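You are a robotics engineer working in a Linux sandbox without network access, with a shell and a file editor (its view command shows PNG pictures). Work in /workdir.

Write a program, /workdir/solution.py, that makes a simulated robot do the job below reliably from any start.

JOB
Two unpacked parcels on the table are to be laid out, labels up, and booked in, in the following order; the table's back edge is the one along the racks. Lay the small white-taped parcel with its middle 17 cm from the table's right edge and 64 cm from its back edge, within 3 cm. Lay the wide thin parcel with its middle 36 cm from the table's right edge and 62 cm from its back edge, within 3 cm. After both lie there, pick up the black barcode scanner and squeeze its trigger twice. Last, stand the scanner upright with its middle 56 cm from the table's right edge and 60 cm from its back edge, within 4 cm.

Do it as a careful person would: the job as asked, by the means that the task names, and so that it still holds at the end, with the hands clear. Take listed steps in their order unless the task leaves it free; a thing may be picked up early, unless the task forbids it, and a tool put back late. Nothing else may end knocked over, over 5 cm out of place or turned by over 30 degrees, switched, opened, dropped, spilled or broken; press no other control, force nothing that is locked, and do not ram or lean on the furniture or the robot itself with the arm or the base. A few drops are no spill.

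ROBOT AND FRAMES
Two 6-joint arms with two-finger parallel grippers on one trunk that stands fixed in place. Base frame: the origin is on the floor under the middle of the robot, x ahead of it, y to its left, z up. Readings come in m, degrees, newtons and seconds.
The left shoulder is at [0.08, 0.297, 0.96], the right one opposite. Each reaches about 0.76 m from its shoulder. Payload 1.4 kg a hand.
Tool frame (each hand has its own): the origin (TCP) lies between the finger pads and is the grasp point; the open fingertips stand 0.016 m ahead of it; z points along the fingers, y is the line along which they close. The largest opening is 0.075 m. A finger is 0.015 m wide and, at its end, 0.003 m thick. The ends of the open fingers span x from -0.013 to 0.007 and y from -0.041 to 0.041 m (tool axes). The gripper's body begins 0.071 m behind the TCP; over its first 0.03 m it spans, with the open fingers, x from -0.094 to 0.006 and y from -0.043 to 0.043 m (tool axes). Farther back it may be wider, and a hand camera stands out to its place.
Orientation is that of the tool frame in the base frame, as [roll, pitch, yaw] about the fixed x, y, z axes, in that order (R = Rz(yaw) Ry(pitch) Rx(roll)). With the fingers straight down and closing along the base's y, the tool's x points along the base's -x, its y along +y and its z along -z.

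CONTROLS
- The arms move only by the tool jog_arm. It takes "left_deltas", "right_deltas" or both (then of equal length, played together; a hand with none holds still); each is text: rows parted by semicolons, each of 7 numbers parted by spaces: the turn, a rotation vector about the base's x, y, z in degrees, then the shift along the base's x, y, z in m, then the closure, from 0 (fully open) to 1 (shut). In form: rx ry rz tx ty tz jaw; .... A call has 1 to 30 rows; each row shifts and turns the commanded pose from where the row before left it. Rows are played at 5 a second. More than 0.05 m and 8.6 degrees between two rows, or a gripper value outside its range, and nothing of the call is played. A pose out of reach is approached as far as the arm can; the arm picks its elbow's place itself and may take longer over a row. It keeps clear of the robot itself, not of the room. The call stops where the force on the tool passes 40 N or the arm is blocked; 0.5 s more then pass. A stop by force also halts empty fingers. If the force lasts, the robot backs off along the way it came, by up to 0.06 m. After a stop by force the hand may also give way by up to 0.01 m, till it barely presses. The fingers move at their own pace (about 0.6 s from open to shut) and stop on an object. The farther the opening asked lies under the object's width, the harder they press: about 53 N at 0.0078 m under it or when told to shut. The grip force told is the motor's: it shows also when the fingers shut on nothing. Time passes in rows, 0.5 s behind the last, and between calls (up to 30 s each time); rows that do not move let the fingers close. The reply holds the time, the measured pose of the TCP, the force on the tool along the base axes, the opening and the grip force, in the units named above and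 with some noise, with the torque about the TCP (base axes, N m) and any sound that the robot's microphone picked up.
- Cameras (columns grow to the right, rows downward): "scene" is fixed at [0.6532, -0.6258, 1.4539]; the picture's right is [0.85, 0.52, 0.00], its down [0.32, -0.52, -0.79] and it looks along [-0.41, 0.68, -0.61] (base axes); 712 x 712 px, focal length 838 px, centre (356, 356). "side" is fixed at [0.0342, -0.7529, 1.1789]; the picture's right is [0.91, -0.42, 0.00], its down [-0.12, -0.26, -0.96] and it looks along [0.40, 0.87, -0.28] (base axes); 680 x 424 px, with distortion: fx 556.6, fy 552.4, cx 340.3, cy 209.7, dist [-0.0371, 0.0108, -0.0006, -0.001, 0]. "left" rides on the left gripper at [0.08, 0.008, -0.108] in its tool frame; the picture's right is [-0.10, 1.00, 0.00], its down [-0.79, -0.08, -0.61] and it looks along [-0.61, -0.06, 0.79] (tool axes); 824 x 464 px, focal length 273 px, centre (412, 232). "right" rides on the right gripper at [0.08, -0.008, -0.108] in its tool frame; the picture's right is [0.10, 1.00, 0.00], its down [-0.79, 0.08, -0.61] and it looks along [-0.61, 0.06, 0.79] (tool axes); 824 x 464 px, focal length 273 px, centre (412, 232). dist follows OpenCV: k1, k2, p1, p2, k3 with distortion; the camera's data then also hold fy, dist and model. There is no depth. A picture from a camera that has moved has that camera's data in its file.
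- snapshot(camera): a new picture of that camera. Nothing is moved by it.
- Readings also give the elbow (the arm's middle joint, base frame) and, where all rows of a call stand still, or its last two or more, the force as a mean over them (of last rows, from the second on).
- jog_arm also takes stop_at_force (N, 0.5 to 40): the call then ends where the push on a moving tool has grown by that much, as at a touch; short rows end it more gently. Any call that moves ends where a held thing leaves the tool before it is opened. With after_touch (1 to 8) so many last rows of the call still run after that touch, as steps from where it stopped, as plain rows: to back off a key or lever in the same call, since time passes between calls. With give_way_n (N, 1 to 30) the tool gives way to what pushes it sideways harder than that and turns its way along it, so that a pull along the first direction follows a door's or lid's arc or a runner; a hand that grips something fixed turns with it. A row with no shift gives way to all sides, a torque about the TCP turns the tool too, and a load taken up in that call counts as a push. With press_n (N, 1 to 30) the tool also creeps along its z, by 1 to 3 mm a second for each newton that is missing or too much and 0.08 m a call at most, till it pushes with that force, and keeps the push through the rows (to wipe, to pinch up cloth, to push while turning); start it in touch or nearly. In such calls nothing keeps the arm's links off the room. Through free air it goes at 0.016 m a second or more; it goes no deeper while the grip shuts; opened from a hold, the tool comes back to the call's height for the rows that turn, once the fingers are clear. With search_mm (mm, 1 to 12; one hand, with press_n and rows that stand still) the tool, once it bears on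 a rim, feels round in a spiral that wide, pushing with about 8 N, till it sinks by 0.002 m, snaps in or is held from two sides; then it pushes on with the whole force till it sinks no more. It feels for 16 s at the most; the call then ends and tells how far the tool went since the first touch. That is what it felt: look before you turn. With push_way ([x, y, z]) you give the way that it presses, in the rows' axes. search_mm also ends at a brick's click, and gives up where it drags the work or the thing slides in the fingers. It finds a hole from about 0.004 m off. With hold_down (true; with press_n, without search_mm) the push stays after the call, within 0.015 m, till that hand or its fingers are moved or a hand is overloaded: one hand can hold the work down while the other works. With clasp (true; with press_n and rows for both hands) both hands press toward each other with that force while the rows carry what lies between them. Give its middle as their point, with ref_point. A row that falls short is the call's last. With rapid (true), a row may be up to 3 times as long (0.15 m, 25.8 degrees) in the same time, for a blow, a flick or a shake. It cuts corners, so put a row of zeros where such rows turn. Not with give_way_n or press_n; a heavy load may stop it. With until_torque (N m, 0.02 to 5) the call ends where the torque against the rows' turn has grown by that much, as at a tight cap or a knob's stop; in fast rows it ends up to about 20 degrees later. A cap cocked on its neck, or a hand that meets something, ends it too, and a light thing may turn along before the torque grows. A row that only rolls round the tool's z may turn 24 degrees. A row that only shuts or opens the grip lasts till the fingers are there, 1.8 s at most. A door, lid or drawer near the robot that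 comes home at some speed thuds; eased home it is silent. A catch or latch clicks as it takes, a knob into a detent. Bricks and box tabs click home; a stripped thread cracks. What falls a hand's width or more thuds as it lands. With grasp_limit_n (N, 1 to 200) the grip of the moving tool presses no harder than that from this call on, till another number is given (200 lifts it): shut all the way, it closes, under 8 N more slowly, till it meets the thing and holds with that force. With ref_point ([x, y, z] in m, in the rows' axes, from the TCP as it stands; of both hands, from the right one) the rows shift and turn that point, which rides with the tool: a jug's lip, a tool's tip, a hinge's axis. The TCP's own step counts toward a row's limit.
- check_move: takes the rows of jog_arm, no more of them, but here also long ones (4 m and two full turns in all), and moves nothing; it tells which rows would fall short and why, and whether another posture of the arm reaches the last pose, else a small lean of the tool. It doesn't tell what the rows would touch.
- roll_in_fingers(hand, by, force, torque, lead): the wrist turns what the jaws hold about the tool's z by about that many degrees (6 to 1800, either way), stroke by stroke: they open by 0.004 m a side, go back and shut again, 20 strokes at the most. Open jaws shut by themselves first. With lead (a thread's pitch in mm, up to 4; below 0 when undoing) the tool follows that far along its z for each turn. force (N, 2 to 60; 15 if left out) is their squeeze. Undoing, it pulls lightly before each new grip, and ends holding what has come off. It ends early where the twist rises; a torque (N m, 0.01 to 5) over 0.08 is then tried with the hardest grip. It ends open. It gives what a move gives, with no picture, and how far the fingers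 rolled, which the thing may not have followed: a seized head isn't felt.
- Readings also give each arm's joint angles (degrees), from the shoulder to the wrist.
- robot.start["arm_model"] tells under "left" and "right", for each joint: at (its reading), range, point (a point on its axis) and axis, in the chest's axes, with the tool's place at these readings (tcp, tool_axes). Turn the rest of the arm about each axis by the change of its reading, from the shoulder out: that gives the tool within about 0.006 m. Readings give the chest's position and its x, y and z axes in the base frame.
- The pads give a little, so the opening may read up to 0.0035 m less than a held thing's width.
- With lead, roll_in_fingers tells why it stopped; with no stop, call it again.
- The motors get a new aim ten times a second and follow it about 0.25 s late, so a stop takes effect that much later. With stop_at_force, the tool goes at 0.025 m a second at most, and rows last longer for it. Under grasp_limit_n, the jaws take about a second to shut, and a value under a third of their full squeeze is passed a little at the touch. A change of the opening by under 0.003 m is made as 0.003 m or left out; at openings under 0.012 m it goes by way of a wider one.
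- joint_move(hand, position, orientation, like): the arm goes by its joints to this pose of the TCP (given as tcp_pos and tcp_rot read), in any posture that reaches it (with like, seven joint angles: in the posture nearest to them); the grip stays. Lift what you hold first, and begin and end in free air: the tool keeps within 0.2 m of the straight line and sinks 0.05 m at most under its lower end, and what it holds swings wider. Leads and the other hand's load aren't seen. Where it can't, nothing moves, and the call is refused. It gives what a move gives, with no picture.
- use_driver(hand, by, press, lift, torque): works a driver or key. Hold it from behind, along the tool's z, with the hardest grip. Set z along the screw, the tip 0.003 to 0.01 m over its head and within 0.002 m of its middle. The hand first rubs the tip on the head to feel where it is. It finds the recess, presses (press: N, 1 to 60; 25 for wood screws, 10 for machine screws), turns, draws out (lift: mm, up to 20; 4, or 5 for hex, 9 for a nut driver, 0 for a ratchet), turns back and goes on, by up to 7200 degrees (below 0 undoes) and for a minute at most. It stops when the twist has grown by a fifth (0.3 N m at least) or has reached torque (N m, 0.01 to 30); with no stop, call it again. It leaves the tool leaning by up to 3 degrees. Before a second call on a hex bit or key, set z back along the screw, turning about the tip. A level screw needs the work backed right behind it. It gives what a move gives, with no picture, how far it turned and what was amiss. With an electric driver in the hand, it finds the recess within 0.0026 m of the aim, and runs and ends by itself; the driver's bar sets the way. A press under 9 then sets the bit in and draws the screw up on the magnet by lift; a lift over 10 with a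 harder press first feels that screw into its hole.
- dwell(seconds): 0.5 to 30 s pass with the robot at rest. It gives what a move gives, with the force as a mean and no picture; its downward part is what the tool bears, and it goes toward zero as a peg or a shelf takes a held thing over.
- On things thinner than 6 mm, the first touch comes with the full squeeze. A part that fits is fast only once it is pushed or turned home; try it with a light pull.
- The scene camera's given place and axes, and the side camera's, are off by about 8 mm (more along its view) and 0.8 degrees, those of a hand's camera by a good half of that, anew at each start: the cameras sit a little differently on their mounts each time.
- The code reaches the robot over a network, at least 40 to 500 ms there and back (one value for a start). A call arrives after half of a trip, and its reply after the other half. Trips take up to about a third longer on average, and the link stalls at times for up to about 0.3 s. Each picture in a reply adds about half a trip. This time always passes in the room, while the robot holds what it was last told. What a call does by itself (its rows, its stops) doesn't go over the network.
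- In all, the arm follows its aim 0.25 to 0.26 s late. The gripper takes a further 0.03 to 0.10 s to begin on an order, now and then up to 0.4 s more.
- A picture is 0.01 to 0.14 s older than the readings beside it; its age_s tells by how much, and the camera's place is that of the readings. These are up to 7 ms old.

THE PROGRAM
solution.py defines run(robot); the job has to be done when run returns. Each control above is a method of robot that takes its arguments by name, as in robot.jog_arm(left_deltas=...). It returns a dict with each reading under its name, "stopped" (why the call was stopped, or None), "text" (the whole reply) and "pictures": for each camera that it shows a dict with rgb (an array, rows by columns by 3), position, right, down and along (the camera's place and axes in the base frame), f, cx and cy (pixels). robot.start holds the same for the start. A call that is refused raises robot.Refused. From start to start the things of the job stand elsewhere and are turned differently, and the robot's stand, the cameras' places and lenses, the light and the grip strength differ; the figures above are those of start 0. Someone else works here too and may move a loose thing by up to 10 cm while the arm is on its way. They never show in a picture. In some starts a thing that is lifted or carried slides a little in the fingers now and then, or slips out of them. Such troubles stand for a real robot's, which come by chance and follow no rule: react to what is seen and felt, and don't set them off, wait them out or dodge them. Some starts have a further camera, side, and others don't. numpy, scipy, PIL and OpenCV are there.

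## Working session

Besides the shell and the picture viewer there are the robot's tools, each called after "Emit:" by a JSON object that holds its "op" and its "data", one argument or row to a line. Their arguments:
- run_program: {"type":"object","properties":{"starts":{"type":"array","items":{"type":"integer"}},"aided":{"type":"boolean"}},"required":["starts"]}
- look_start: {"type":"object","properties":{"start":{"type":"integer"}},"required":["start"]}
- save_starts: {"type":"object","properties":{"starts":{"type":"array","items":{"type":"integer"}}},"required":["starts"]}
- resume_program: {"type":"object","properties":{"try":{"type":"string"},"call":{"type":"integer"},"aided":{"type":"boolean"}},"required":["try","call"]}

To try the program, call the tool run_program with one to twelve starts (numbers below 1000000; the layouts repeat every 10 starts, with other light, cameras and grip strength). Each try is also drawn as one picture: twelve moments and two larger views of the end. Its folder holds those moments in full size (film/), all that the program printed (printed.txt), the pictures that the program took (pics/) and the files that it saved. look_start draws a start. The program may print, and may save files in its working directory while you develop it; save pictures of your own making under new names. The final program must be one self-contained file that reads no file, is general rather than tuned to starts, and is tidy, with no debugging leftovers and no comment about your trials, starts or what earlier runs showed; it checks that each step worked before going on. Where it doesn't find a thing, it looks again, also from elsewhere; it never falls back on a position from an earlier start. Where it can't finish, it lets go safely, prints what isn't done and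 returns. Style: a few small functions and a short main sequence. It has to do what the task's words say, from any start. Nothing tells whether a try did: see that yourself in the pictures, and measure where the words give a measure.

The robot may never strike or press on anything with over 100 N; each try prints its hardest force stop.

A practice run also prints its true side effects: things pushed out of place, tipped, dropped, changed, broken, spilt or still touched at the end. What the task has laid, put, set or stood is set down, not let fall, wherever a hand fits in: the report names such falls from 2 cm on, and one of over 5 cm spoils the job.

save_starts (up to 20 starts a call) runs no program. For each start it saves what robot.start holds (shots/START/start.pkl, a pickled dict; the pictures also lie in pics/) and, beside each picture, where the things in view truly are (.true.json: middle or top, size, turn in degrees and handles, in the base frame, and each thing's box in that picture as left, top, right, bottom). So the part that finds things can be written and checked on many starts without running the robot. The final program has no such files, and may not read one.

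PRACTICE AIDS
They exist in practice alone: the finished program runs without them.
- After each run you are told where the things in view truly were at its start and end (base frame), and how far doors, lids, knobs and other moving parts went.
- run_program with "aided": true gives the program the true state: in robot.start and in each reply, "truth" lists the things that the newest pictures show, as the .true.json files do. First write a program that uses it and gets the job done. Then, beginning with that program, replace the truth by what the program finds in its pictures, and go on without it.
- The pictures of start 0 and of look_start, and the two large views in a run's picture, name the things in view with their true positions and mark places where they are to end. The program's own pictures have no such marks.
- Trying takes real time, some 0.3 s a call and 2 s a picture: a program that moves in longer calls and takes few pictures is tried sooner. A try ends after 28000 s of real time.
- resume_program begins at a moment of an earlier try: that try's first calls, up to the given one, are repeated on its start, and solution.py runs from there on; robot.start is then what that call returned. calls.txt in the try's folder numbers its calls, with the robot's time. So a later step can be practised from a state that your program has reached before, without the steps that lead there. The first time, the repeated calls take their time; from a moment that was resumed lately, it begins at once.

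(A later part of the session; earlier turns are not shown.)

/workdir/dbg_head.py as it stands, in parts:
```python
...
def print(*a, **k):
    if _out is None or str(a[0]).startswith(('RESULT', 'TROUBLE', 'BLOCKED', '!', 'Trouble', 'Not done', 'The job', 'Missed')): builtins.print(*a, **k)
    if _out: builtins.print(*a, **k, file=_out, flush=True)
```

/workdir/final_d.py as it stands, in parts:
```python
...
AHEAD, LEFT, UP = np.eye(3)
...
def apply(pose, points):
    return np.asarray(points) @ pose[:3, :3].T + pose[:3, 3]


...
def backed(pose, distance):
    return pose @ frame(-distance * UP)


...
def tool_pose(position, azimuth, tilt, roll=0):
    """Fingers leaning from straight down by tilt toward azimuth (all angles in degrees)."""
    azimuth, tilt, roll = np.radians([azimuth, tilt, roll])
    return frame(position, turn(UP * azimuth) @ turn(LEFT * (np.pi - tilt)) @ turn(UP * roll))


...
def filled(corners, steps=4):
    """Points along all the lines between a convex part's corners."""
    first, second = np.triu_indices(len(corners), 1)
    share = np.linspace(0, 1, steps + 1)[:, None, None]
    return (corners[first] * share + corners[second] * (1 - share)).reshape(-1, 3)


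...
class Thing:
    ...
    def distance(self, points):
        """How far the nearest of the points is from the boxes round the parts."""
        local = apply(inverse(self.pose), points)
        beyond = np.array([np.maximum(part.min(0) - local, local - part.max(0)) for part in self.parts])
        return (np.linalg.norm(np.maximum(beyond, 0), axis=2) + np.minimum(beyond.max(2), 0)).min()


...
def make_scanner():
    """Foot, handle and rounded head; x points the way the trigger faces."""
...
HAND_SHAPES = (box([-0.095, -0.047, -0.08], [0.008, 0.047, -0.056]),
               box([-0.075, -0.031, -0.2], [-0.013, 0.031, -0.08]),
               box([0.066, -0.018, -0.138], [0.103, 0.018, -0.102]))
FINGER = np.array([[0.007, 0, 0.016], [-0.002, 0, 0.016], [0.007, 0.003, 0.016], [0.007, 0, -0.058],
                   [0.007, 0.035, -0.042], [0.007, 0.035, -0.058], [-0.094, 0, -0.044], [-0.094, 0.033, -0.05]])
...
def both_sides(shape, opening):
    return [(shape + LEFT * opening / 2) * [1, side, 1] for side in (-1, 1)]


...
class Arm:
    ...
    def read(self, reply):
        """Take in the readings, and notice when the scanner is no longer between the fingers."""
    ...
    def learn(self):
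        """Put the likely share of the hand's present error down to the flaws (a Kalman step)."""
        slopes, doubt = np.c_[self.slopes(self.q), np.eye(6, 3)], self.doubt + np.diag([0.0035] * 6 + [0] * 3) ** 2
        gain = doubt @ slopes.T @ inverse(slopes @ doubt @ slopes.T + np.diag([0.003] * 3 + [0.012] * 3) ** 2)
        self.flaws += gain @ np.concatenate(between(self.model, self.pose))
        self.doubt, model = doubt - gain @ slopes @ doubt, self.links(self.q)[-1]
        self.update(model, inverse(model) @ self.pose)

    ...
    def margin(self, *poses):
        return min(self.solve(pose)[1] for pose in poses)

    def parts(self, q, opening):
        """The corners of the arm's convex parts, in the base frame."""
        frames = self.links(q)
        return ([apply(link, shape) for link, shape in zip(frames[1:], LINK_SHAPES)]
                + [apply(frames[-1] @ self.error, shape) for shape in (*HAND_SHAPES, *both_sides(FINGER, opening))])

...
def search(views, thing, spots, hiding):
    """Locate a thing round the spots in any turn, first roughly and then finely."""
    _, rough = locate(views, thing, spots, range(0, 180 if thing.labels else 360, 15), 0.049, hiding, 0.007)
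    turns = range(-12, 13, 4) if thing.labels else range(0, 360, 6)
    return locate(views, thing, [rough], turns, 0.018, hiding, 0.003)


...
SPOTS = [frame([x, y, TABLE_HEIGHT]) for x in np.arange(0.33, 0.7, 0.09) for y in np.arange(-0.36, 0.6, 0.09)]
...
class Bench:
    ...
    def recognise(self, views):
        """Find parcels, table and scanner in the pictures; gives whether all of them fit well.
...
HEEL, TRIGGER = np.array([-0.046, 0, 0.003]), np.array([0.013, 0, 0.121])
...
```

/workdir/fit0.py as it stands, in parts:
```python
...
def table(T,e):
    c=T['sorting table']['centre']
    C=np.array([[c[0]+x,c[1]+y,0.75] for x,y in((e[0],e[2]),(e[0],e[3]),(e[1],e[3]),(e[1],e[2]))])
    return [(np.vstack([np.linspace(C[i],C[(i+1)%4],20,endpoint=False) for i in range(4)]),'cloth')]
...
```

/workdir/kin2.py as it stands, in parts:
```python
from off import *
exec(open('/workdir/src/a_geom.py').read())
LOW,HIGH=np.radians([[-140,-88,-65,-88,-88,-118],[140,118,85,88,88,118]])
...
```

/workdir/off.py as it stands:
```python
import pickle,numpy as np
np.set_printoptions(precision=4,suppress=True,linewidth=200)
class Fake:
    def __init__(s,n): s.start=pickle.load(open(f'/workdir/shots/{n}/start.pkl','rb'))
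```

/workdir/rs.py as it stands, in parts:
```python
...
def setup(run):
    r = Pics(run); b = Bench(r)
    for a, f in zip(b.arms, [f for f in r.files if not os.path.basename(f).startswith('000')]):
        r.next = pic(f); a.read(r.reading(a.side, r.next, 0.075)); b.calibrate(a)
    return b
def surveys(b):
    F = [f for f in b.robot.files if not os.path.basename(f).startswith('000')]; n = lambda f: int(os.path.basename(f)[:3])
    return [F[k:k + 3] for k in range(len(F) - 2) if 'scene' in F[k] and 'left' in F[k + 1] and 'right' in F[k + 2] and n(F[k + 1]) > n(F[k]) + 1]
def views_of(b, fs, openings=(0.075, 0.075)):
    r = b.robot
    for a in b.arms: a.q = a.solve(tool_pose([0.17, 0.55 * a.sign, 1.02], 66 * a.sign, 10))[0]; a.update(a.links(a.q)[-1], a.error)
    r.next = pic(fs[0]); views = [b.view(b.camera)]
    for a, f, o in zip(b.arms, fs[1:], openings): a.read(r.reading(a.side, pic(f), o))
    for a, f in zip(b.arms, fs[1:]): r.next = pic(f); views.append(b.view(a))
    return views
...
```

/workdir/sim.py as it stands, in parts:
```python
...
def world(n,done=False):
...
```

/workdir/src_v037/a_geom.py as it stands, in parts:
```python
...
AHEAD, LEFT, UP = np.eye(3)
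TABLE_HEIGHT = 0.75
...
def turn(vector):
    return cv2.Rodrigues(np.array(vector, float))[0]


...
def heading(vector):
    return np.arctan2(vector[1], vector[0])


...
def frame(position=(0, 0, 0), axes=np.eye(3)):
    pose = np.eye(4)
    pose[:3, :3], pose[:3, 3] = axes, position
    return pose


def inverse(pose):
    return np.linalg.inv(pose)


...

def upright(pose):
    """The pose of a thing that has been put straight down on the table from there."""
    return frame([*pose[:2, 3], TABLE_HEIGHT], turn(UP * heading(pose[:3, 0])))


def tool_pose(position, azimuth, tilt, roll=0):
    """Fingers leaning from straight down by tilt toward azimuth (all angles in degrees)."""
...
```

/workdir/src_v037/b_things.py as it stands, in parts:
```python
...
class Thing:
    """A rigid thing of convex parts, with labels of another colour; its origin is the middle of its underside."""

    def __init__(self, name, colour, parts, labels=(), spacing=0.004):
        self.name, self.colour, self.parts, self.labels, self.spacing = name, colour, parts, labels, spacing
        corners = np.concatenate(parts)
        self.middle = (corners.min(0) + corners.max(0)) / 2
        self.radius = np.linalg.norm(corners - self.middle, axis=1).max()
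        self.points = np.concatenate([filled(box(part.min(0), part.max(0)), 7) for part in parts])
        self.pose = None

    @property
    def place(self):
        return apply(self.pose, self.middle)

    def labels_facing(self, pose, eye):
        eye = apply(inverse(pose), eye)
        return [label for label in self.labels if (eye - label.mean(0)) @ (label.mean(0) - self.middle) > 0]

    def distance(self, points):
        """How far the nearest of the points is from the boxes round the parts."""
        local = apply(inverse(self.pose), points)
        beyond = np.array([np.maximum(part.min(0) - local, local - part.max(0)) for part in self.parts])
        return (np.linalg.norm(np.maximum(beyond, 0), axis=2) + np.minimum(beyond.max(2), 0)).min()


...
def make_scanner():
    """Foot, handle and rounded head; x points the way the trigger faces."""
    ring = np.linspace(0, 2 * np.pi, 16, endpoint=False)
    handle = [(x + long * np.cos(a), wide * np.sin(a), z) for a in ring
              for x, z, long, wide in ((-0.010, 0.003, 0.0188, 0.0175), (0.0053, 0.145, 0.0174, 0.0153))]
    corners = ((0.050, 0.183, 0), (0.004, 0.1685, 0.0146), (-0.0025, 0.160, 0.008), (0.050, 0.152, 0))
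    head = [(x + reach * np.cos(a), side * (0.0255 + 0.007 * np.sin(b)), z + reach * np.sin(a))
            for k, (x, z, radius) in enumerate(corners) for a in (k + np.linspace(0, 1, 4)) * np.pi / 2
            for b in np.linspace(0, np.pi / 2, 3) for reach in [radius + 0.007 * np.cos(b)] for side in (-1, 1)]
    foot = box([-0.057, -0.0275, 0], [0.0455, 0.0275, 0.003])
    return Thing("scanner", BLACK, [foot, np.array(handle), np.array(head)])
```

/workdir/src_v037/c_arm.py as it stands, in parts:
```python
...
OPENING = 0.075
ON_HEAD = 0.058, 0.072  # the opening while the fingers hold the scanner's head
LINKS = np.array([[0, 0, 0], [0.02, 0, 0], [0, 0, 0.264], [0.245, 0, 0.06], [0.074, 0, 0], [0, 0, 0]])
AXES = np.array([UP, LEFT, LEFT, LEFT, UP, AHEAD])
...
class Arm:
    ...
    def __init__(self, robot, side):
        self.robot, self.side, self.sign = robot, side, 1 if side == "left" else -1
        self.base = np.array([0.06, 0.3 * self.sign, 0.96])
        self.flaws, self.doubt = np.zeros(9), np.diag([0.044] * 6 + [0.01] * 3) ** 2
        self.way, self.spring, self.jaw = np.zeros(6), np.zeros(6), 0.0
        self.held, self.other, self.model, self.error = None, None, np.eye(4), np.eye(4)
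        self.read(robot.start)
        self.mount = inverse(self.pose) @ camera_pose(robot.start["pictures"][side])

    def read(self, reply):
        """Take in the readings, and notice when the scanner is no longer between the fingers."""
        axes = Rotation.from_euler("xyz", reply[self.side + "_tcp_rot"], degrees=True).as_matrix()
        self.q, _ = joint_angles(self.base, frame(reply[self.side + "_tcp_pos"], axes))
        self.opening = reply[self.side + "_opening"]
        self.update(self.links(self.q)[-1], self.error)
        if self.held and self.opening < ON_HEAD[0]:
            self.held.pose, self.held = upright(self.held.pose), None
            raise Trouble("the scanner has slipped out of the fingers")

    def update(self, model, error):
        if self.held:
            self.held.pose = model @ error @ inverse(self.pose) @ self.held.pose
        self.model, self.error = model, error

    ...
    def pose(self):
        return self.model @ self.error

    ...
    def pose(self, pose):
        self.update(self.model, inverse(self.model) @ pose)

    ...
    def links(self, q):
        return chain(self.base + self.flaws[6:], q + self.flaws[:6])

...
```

```bash
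cd /workdir && cat dev.py rs.py; cat > t_lie.py <<'E'
from sim import *
import builtins
sc = make_scanner(); corners = np.concatenate(sc.parts)
# which handle grasps keep the hand clear of head and foot?
pts = lambda opening: np.concatenate([filled(p, 12) for p in (*HAND_SHAPES, *both_sides(FINGER, opening))])
sc.parts = [sc.parts[0], sc.parts[2]]; sc.pose = np.eye(4)
for az, name in ((0,'behind'),(180,'front'),(90,'side')):
  for roll in (0,180):
    for z in (0.075,0.09,0.105):
        row=[]
        for t in range(40,141,10):
            h = tool_pose([-0.009+0.108*z,0,z],az,t,roll); P=apply(h,pts(0.035))
            row.append(f"{t}:{sc.distance(P)*1000:3.0f}/{P[:,2].min()*1000:3.0f}")
        builtins.print(name,roll,z,' '.join(row))
E
python3 t_lie.py
```

```text
from off import *
import json,time,sys,glob,os
for f in sorted(glob.glob('/workdir/src/[a-z]_*.py')): exec(open(f).read())
exec(open('/workdir/dbg_head.py').read())
class Replay:
    """Gives the logged pictures in order; the arms jump to the logged readings."""
    def __init__(s,run):
        s.log=pickle.load(open(f'/workdir/runs/{run}/log.pkl','rb'));s.k=0
        s.start=dict(s.log[0][3]);s.start['pictures']={}
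        for n,c,p,rd,T in s.log:
            if c not in s.start['pictures']:
                s.start['pictures'][c]=p
                if c!='scene': s.start.update({k:v for k,v in rd.items() if k.startswith(c)})
    def snapshot(s,camera):
        n,c,p,rd,T=s.log[s.k];s.k+=1;assert c==camera,(c,camera);s.T=T
        for a in s.bench.arms: a.read(rd)
        return {'pictures':{c:p}}
def replay(run):
    r=Replay(run);b=r.bench=Bench(r);b.travel=lambda *a:None
    return b
from dev import *
def pic(f):
    p = json.load(open(f[:-4] + '.json')); p['rgb'] = cv2.imread(f)[:, :, ::-1].copy(); return p
class Pics:
    """A robot made of a run's pictures; the arms jump to where the hand pictures were taken."""
    def __init__(s, run):
        s.files = sorted(glob.glob(f'/workdir/runs/{run}/pics/*.png')); s.T = {}
        s.start = Fake(0).start; b = Bench(s); s.mounts = {a.side: a.mount for a in b.arms}
        s.start = dict(s.start); s.start['pictures'] = {c: pic(f'/workdir/runs/{run}/pics/000_{c}.png') for c in ('scene', 'left', 'right')}
        for c in ('left', 'right'): s.start.update(s.reading(c, s.start['pictures'][c], 0.075))
    def reading(s, side, p, opening):
        P = camera_pose(p) @ inverse(s.mounts[side])
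        return {side + '_tcp_pos': P[:3, 3], side + '_tcp_rot': Rotation.from_matrix(P[:3, :3]).as_euler('xyz', degrees=True), side + '_opening': opening}
    def snapshot(s, camera): return {'pictures': {camera: s.next}}
def setup(run):
    r = Pics(run); b = Bench(r)
    for a, f in zip(b.arms, [f for f in r.files if not os.path.basename(f).startswith('000')]):
        r.next = pic(f); a.read(r.reading(a.side, r.next, 0.075)); b.calibrate(a)
    return b
def surveys(b):
    F = [f for f in b.robot.files if not os.path.basename(f).startswith('000')]; n = lambda f: int(os.path.basename(f)[:3])
    return [F[k:k + 3] for k in range(len(F) - 2) if 'scene' in F[k] and 'left' in F[k + 1] and 'right' in F[k + 2] and n(F[k + 1]) > n(F[k]) + 1]
def views_of(b, fs, openings=(0.075, 0.075)):
    r = b.robot
    for a in b.arms: a.q = a.solve(tool_pose([0.17, 0.55 * a.sign, 1.02], 66 * a.sign, 10))[0]; a.update(a.links(a.q)[-1], a.error)
    r.next = pic(fs[0]); views = [b.view(b.camera)]
    for a, f, o in zip(b.arms, fs[1:], openings): a.read(r.reading(a.side, pic(f), o))
    for a, f in zip(b.arms, fs[1:]): r.next = pic(f); views.append(b.view(a))
    return views
def verbose(b, views):
    free = b.line_up(views); edges, b.table.pose = locate_table(views)
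    score, b.scanner.pose = search(views, b.scanner, SPOTS, b.parcels); p0 = b.scanner.place, np.degrees(heading(b.scanner.pose[:3, 0]))
    free.update(dict.fromkeys([b.table, b.scanner], leeway(0.03, 5, level=True)))
    shares = fit(views, [b.table, *b.things], b.things, free)
    builtins.print(f'edges {edges:.2f} score {score:.2f}', np.round(list(shares.values()), 2), [t.place[:2].round(3) for t in (b.table, *b.things)], p0[0][:2].round(3), round(p0[1]), round(np.degrees(heading(b.scanner.pose[:3, 0]))))
if __name__ == '__main__':
    b = setup(sys.argv[1])
    for k, fs in enumerate(surveys(b)):
        known = {x: x.pose for x in (b.camera, *b.arms)}
        views = views_of(b, fs, (0.075, 0.075) if k == 0 else (0, 0)); known = {x: x.pose for x in (b.camera, *b.arms)}
        verbose(b, views); overlay(b, views, f'view/rs{k}.png')
        if k == 0: [a.learn() for a in b.arms]
        else:
            for x, p in known.items(): x.pose = p
behind 0 0.075 40:-17/ 58 50:-15/ 59 60:-15/ 37 70:-12/ 13 80: -0/ -9 90: 10/-28 100: 21/-50 110: 28/-69 120: 27/-83 130: 14/-93 140:  6/-97
behind 0 0.09 40:-21/ 73 50:-15/ 74 60:-15/ 52 70:-15/ 28 80: -6/  6 90:  1/-13 100: 11/-35 110: 17/-54 120: 18/-68 130: 26/-78 140: 21/-82
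behind 0 0.105 40:-15/ 88 50:-15/ 89 60:-15/ 67 70:-15/ 43 80:-11/ 21 90: -6/  2 100:  1/-20 110:  6/-39 120:  3/-53 130: 11/-63 140: 16/-67
behind 180 0.075 40:  5/ 48 50: 15/ 31 60: 24/ 16 70: 10/  2 80:  0/-10 90:  1/-20 100: -1/-34 110: -1/-64 120: -1/-90 130: -1/-111 140: -1/-126
behind 180 0.09 40: 13/ 63 50: 23/ 46 60: 32/ 31 70: 21/ 17 80:  3/  5 90:  1/ -5 100:  1/-19 110: -1/-49 120: -1/-75 130: -1/-96 140: -1/-111
behind 180 0.105 40:  4/ 78 50: 11/ 61 60: 18/ 46 70: 24/ 32 80: 17/ 20 90:  7/ 10 100: -1/ -4 110: -1/-34 120: -1/-60 130: -1/-81 140: -1/-96
front 0 0.075 40:-22/ 58 50:-22/ 59 60:-17/ 37 70:-15/ 13 80:-15/ -9 90:-15/-28 100: -5/-50 110:  8/-69 120: 22/-83 130: 17/-93 140:  6/-97
front 0 0.09 40:-21/ 73 50:-22/ 74 60:-22/ 52 70:-17/ 28 80:-15/  6 90:-15/-13 100:-10/-35 110: -2/-54 120:  9/-68 130: 22/-78 140: 21/-82
front 0 0.105 40:-20/ 88 50:-22/ 89 60:-19/ 67 70:-17/ 43 80:-15/ 21 90:-15/  2 100:-15/-20 110:-10/-39 120: -2/-53 130:  8/-63 140: 16/-67
front 180 0.075 40:  4/ 48 50:  1/ 31 60: -4/ 16 70:  8/  2 80:  1/-10 90:  1/-20 100: -1/-34 110: -1/-64 120: -1/-90 130: -1/-111 140: -1/-126
front 180 0.09 40:-11/ 63 50: -0/ 46 60:  8/ 31 70: 15/ 17 80: 12/  5 90:  1/ -5 100:  1/-19 110: -1/-49 120: -1/-75 130: -1/-96 140: -1/-111
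front 180 0.105 40:-17/ 78 50: -9/ 61 60:  0/ 46 70: 11/ 32 80: 22/ 20 90:  8/ 10 100: -1/ -4 110: -1/-34 120: -1/-60 130: -1/-81 140: -1/-96
side 0 0.075 40:-21/ 58 50:-22/ 59 60:-21/ 37 70:-21/ 13 80:-13/ -9 90: -1/-28 100: 10/-50 110: 22/-69 120: 33/-83 130: 29/-93 140: 17/-97
side 0 0.09 40:-21/ 73 50:-23/ 74 60:-21/ 52 70:-22/ 28 80:-16/  6 90: -8/-13 100:  2/-35 110: 10/-54 120: 20/-68 130: 27/-78 140: 27/-82
side 0 0.105 40:-23/ 88 50:-20/ 89 60:-21/ 67 70:-20/ 43 80:-19/ 21 90:-13/  2 100: -5/-20 110: -0/-39 120:  7/-53 130: 14/-63 140: 16/-67
side 180 0.075 40:  5/ 48 50:  3/ 31 60: 16/ 16 70: 27/  2 80: 15/-10 90:  2/-20 100: -1/-34 110: -1/-64 120: -1/-90 130: -1/-111 140: -1/-126
side 180 0.09 40:  3/ 63 50: 13/ 46 60: 23/ 31 70: 33/ 17 80: 25/  5 90: 11/ -5 100:  1/-19 110: -1/-49 120: -1/-75 130: -1/-96 140: -1/-111
side 180 0.105 40: -4/ 78 50:  3/ 61 60: 11/ 46 70: 19/ 32 80: 27/ 20 90: 18/ 10 100:  2/ -4 110: -1/-34 120: -1/-60 130: -1/-81 140: -1/-96
```

```bash
cd /workdir && cat > t_lie2.py <<'E'
from sim import *
import builtins
b = world(5, True)
for arm in b.arms:
  for t in (55,65):
    builtins.print(arm.side,'tilt',t,' best margin@azimuth for standing, upside down at z=0.84 & 0.88')
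    for y in (0.5,0.4,0.3,0.2,0.1,0.0):
        row=[]
        for x in (0.35,0.4,0.45,0.5,0.55,0.6):
            m=[(arm.margin(tool_pose([x,y,0.84],az,t,180),tool_pose([x,y,0.88],az,t,180),backed(tool_pose([x,y,0.84],az,t,180),0.06)),az) for az in range(-180,180,10)]
            row.append('%4.0f@%4d'%max(m))
        builtins.print(y,' '.join(row))
arm=b.left
builtins.print('left: azimuths (rel.) with margin>3 for lying grasp z=0.79')
for t in (20,30,40):
  builtins.print('tilt',t)
  for y in (0.55,0.3,0.1):
    row=[]
    for x in (0.35,0.42,0.5,0.57,0.64,0.7):
        ok=[az for az in range(-180,180,10) if arm.margin(tool_pose([x,y,0.79],az,t),backed(tool_pose([x,y,0.79],az,t),0.08))>3]
        row.append(f'{ok[0]:4d}..{ok[-1]:4d}({len(ok):2d})' if ok else '      -       ')
    builtins.print(y,' '.join(row))
E
python3 t_lie2.py
```

```text
left tilt 55  best margin@azimuth for standing, upside down at z=0.84 & 0.88
0.5   30@ 100   30@ -40   26@ -40   19@  90   16@  90    5@ -40
0.4   31@ -50   30@ -50   27@  80   25@  80   23@  80    6@ -50
0.3   31@  70   31@  70   30@  70   30@  70   24@  70    7@  70
0.2   31@  50   30@  50   27@ -80   25@ -80   23@ -80    6@  50
0.1   30@-100   30@  40   26@  40   19@ -90   16@ -90    5@  40
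0.0   26@  20   27@  30   22@  30   16@-100    7@  30    1@  30
left tilt 65  best margin@azimuth for standing, upside down at z=0.84 & 0.88
0.5   20@ 100   21@ -40   20@ -40   19@  90   14@  90   -1@ -40
0.4   23@  90   20@ -50   20@ -50   20@  80   20@  80    4@  80
0.3   24@  70   22@  70   21@  70   20@  70   20@  70    5@  70
0.2   23@ -90   20@  50   20@  50   20@ -80   20@ -80    4@ -80
0.1   20@-100   21@  40   20@  40   19@ -90   14@ -90   -1@  40
0.0   20@-110   20@  30   20@  30   14@-100    2@  30   -2@ -90
right tilt 55  best margin@azimuth for standing, upside down at z=0.84 & 0.88
0.5  -47@  50  -50@  50  -56@  50  -63@  60  -73@  60  -84@  60
0.4  -26@ 110  -33@ 100  -38@  30  -41@  30  -48@  80  -54@  40
0.3  -11@ 120  -14@  10  -19@  10  -24@  10  -29@  90  -37@  80
0.2    4@ 120   -4@   0  -11@   0  -12@ 100  -21@ 100  -24@  90
0.1   19@ 120   13@ -20   12@ 110    6@ -20  -11@ 100  -11@  90
0.0   26@ -20   27@ -30   22@ -30   16@ 100    7@ -30    1@ -30
right tilt 65  best margin@azimuth for standing, upside down at z=0.84 & 0.88
0.5  -45@ 100  -49@  90  -53@  80  -59@  70  -68@  60  -79@  60
0.4  -27@  20  -32@  20  -36@  20  -43@  90  -48@  30  -52@  70
0.3  -13@ 120  -19@ 120  -19@ 110  -29@ 100  -35@  10  -38@  10
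0.2   -1@ 120   -2@ 120   -8@ 110  -11@ -10  -17@ -10  -26@ -10
0.1   18@ 120   11@ -20   11@ -20    2@ -20   -5@ 100  -12@ -20
0.0   20@ 110   20@ -30   20@ -30   14@ 100    2@ -30   -2@  90
left: azimuths (rel.) with margin>3 for lying grasp z=0.79
tilt 20
0.55  -60.. 140(21)  -70.. 140(22)  -50.. 110(17)       -              -              -       
0.3 -100.. 100(21) -100.. 100(21) -100.. 100(21)  -80..  80(17)       -              -       
0.1 -140..  70(22) -130..  70(21) -120..  70(20)  -70..  20(10)       -              -       
tilt 30
0.55  -50.. 140(20)  -60.. 130(20)  -50.. 110(17)  -20..  80(11)       -              -       
0.3  -90..  90(19)  -90..  90(19) -100.. 100(21)  -80..  80(17)  -40..  40( 9)       -       
0.1 -130..  60(20) -130..  70(21) -110..  60(18)  -80..  40(13)       -              -       
tilt 40
0.55  -50.. 130(19)  -50.. 120(18)  -50.. 110(17)  -30..  90(13)    0..  50( 6)       -       
0.3  -80..  80(17)  -90..  90(19)  -90..  90(19)  -80..  80(17)  -50..  50(11)  -10..  10( 3)
0.1 -120..  50(18) -120..  60(19) -110..  60(18)  -90..  40(14)  -60..  20( 9)       -       
```

```bash
cd /workdir && cat > t_deep.py <<'E'
from sim import *
import builtins
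sc = make_scanner(); sc.pose=np.eye(4); C=np.concatenate([filled(p,6) for p in sc.parts[2:]])
def hand(opening, body=False): return np.concatenate([filled(p, 14) for p in (HAND_SHAPES if body else (*HAND_SHAPES, *both_sides(FINGER, opening)))])
for x,z in ((0.02,0.17),(0.02,0.164),(0.02,0.16),(0.024,0.16),(0.02,0.155)):
    row=[]
    for t in (-54,-38,-30,30,38,54):
        h=tool_pose([x,0,z],180*(t<0),abs(t))
        body=KDTree(apply(h,hand(0.065,True))).query(C)[0].min()
        L=KDTree(apply(h,hand(0.065)))
        g=min(L.query(apply(tool_pose(TRIGGER+0.004*LEFT,90,tt,180),hand(o)))[0].min() for tt in (74,80,86) for o in (0.075,0.062,0.05))
        row.append(f'{t}: body {body*1000:.0f} other {g*1000:.0f} |')
    builtins.print(x,z,*row)
E
python3 t_deep.py; python3 - <<'E'
import sys; sys.argv=['x']
exec(open('/workdir/rs.py').read().split("if __name__")[0])
import builtins
b=setup('037_start7003'); fs=surveys(b); builtins.print(len(fs))
for k in (0,1):
    views=views_of(b,fs[k],(0.075,0.075) if k==0 else (0,0))
    t=time.time(); r=b.recognise(views); builtins.print(r,time.time()-t)
    t=time.time(); s=search(views,b.scanner,SPOTS,b.parcels); builtins.print(s[0],time.time()-t)
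    if k==0:[a.learn() for a in b.arms]
E
```

```text
0.02 0.17 -54: body 17 other 1 | -38: body 21 other 1 | -30: body 25 other 2 | 30: body 28 other 2 | 38: body 26 other 1 | 54: body 23 other 1 |
0.02 0.164 -54: body 14 other 1 | -38: body 16 other 1 | -30: body 19 other 3 | 30: body 23 other 4 | 38: body 21 other 3 | 54: body 19 other 1 |
0.02 0.16 -54: body 13 other 1 | -38: body 12 other 1 | -30: body 15 other 3 | 30: body 19 other 5 | 38: body 18 other 3 | 54: body 17 other 1 |
0.024 0.16 -54: body 17 other 1 | -38: body 15 other 1 | -30: body 16 other 3 | 30: body 18 other 6 | 38: body 16 other 4 | 54: body 13 other 1 |
0.02 0.155 -54: body 11 other 0 | -38: body 9 other 2 | -30: body 10 other 5 | 30: body 15 other 6 | 38: body 15 other 4 | 54: body 15 other 1 |
4
True 18.284406661987305
0.7217619128509487 11.611632585525513
False 25.37877869606018
0.31408973902408754 11.301501035690308
```

```bash
cd /workdir && cat > t_deep.py <<'E'
from sim import *
import builtins
N=['rail','body','cam','f-','f+']
def hand(opening): return [filled(p, 16) for p in (*HAND_SHAPES, *both_sides(FINGER, opening))]
for x,z in ((0.02,0.17),(0.02,0.16),(0.02,0.155)):
  for t in (-46,-38,30,38,46):
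    h=tool_pose([x,0,z],180*(t<0),abs(t)); out={}
    for i,A in enumerate(hand(0.065)):
        L=KDTree(apply(h,A))
        for o in (0.075,0.05):
            for j,B in enumerate(hand(o)):
                g=L.query(apply(tool_pose(TRIGGER+0.004*LEFT,90,80,180),B))[0].min()
                k=N[i]+'/'+N[j]; out[k]=min(out.get(k,1),g)
    builtins.print(x,z,t,{k:round(v*1000) for k,v in out.items() if v<0.03})
E
python3 t_deep.py; ls runs/037_start7008/pics | grep png | tail -22 | tr '\n' ' '
```

```text
0.02 0.17 -46 {'f+/rail': 21, 'f+/cam': 12, 'f+/f+': 30}
0.02 0.17 -38 {'f+/rail': 20, 'f+/cam': 12, 'f+/f+': 29}
0.02 0.17 30 {'f-/rail': 20, 'f-/cam': 12, 'f-/f+': 23}
0.02 0.17 38 {'f-/rail': 20, 'f-/cam': 12, 'f-/f+': 22}
0.02 0.17 46 {'f-/rail': 21, 'f-/cam': 12, 'f-/f+': 22}
0.02 0.16 -46 {'f+/rail': 15, 'f+/cam': 13, 'f+/f-': 25, 'f+/f+': 22}
0.02 0.16 -38 {'f+/rail': 14, 'f+/cam': 12, 'f+/f-': 25, 'f+/f+': 22}
0.02 0.16 30 {'f-/rail': 14, 'f-/cam': 14, 'f-/f+': 15, 'f+/f+': 26}
0.02 0.16 38 {'f-/rail': 14, 'f-/cam': 13, 'f-/f+': 15, 'f+/f+': 25}
0.02 0.16 46 {'f-/rail': 15, 'f-/cam': 13, 'f-/f+': 14, 'f+/f+': 25}
0.02 0.155 -46 {'f-/f+': 29, 'f+/rail': 12, 'f+/cam': 13, 'f+/f-': 22, 'f+/f+': 18}
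0.02 0.155 -38 {'f-/f-': 30, 'f-/f+': 28, 'f+/rail': 12, 'f+/cam': 13, 'f+/f-': 22, 'f+/f+': 19}
0.02 0.155 30 {'f-/rail': 12, 'f-/cam': 15, 'f-/f-': 30, 'f-/f+': 11, 'f+/f+': 22}
0.02 0.155 38 {'f-/rail': 12, 'f-/cam': 14, 'f-/f-': 29, 'f-/f+': 11, 'f+/f+': 22}
0.02 0.155 46 {'f-/rail': 11, 'f-/cam': 13, 'f-/f-': 28, 'f-/f+': 11, 'f+/f+': 21}
090_right.png 099_scene.png 100_left.png 103_scene.png 104_left.png 109_scene.png 110_left.png 115_scene.png 116_left.png 121_scene.png 122_left.png 123_right.png 125_scene.png 126_left.png 127_right.png 140_scene.png 141_left.png 144_scene.png 145_left.png 159_scene.png 164_left.png 165_right.png 
```

```bash
cd /workdir && python3 - <<'E'
import re
def sub(f, a, b):
    s=open(f).read(); assert s.count(a)==1,(f,a,s.count(a)); open(f,'w').write(s.replace(a,b))
# geometry: upright() moves into Thing.resting
sub('src/a_geom.py','''def upright(pose):
    """The pose of a thing that has been put straight down on the table from there."""
    return frame([*pose[:2, 3], TABLE_HEIGHT], turn(UP * heading(pose[:3, 0])))


''','')
sub('src/b_things.py','''    """A rigid thing of convex parts, with labels of another colour; its origin is the middle of its underside."""

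    def __init__(self, name, colour, parts, labels=(), spacing=0.004):
''','''    """A rigid thing of convex parts, with labels of another colour; its origin is the middle of its underside.

    Its rests are the poses in which it stays put on a level spot: upright, and tipped by each of the falls.
    """

    def __init__(self, name, colour, parts, labels=(), spacing=0.004, falls=()):
''')
sub('src/b_things.py','''        self.pose = None

    @property
    def place(self):
        return apply(self.pose, self.middle)
''','''        self.pose, self.rests = None, [np.eye(4)]
        for axes in map(turn, np.radians(falls)):
            self.rests.append(frame(-np.r_[axes[:2] @ self.middle, (corners @ axes[2]).min()], axes))

    @property
    def place(self):
        return apply(self.pose, self.middle)

    @property
    def rest(self):
        return max(self.rests, key=lambda rest: rest[2, :3] @ self.pose[2, :3])

    @property
    def upright(self):
        return self.rest is self.rests[0]

    @property
    def landing(self):
        """The pose that it takes when put straight down on the table."""
        level = self.pose @ inverse(self.rest)
        return frame([*level[:2, 3], TABLE_HEIGHT], turn(UP * heading(level[:3, 0]))) @ self.rest
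''')
sub('src/b_things.py','''    return Thing("scanner", BLACK, [foot, np.array(handle), np.array(head)])
''','''    falls = 86 * LEFT, -103 * LEFT, 88 * AHEAD, -88 * AHEAD
    return Thing("scanner", BLACK, [foot, np.array(handle), np.array(head)], falls=falls)
''')
sub('src/c_arm.py','''ON_HEAD = 0.058, 0.072  # the opening while the fingers hold the scanner's head
''','')
sub('src/c_arm.py','''        self.way, self.spring, self.jaw = np.zeros(6), np.zeros(6), 0.0
''','''        self.way, self.spring, self.jaw, self.opening = np.zeros(6), np.zeros(6), 0.0, OPENING
''')
sub('src/c_arm.py','''        self.opening = reply[self.side + "_opening"]
        self.update(self.links(self.q)[-1], self.error)
        if self.held and self.opening < ON_HEAD[0]:
            self.held.pose, self.held = upright(self.held.pose), None
''','''        before, self.opening = self.opening, reply[self.side + "_opening"]
        self.update(self.links(self.q)[-1], self.error)
        if self.held and self.opening < before - 0.007:
            self.held.pose, self.held = self.held.landing, None
''')
E
cat src/g_scanner.py | sed -n 1,30p; grep -n "upright\|ON_HEAD" src/*.py
```

```text
# ---------------------------------------------------------------- the scanner

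HEEL, TRIGGER = np.array([-0.046, 0, 0.003]), np.array([0.013, 0, 0.121])
SQUEEZED = 0.043, 0.063  # the opening on handle and trigger: wider than the bare handle, narrower than the head
LIFT = 0.06


def head_grasp(tilt):
    """A hand's pose on the head, in the scanner's frame: from behind, or from in front if the tilt is below 0."""
    return tool_pose([0.02, 0, 0.17], 180 * (tilt < 0), abs(tilt))


def stances(bench, hold, goal):
    """The ways in which the left hand, holding the scanner like this, might bring it upright over the goal."""
    for yaw in np.radians(range(0, 360, 10)):
        pose = frame(goal + 0.03 * UP, turn(UP * yaw)) @ frame(-bench.scanner.middle * [1, 1, 0]) @ hold
        yield 0.1 * bench.left.margin(pose), [(bench.left, each) for each in (pose, backed(pose, 0.05))]


def grasps(bench, goal):
    """The ways in which the left hand might take the head so that it can also put the scanner down."""
    for tilt in (-54, -46, -38, -30, 30, 38, 46, 54):
        pose = bench.scanner.pose @ head_grasp(tilt)
        _, last = max(stances(bench, head_grasp(tilt), goal), key=lambda choice: choice[0])
        first = [(bench.left, each) for each in (pose, backed(pose, 0.09), moved(pose, LIFT * UP))]
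        yield -0.1 * abs(abs(tilt) - 40), first + last


src/b_things.py:13:    Its rests are the poses in which it stays put on a level spot: upright, and tipped by each of the falls.
src/b_things.py:35:    def upright(self):
src/g_scanner.py:16:    """The ways in which the left hand, holding the scanner like this, might bring it upright over the goal."""
src/g_scanner.py:84:            if ON_HEAD[0] < arm.opening < ON_HEAD[1]:
src/g_scanner.py:148:    """Lower what the hand holds, upright, until the table bears it, and let go."""
src/g_scanner.py:149:    pose = upright(arm.held.pose) @ inverse(arm.held.pose) @ arm.pose
```

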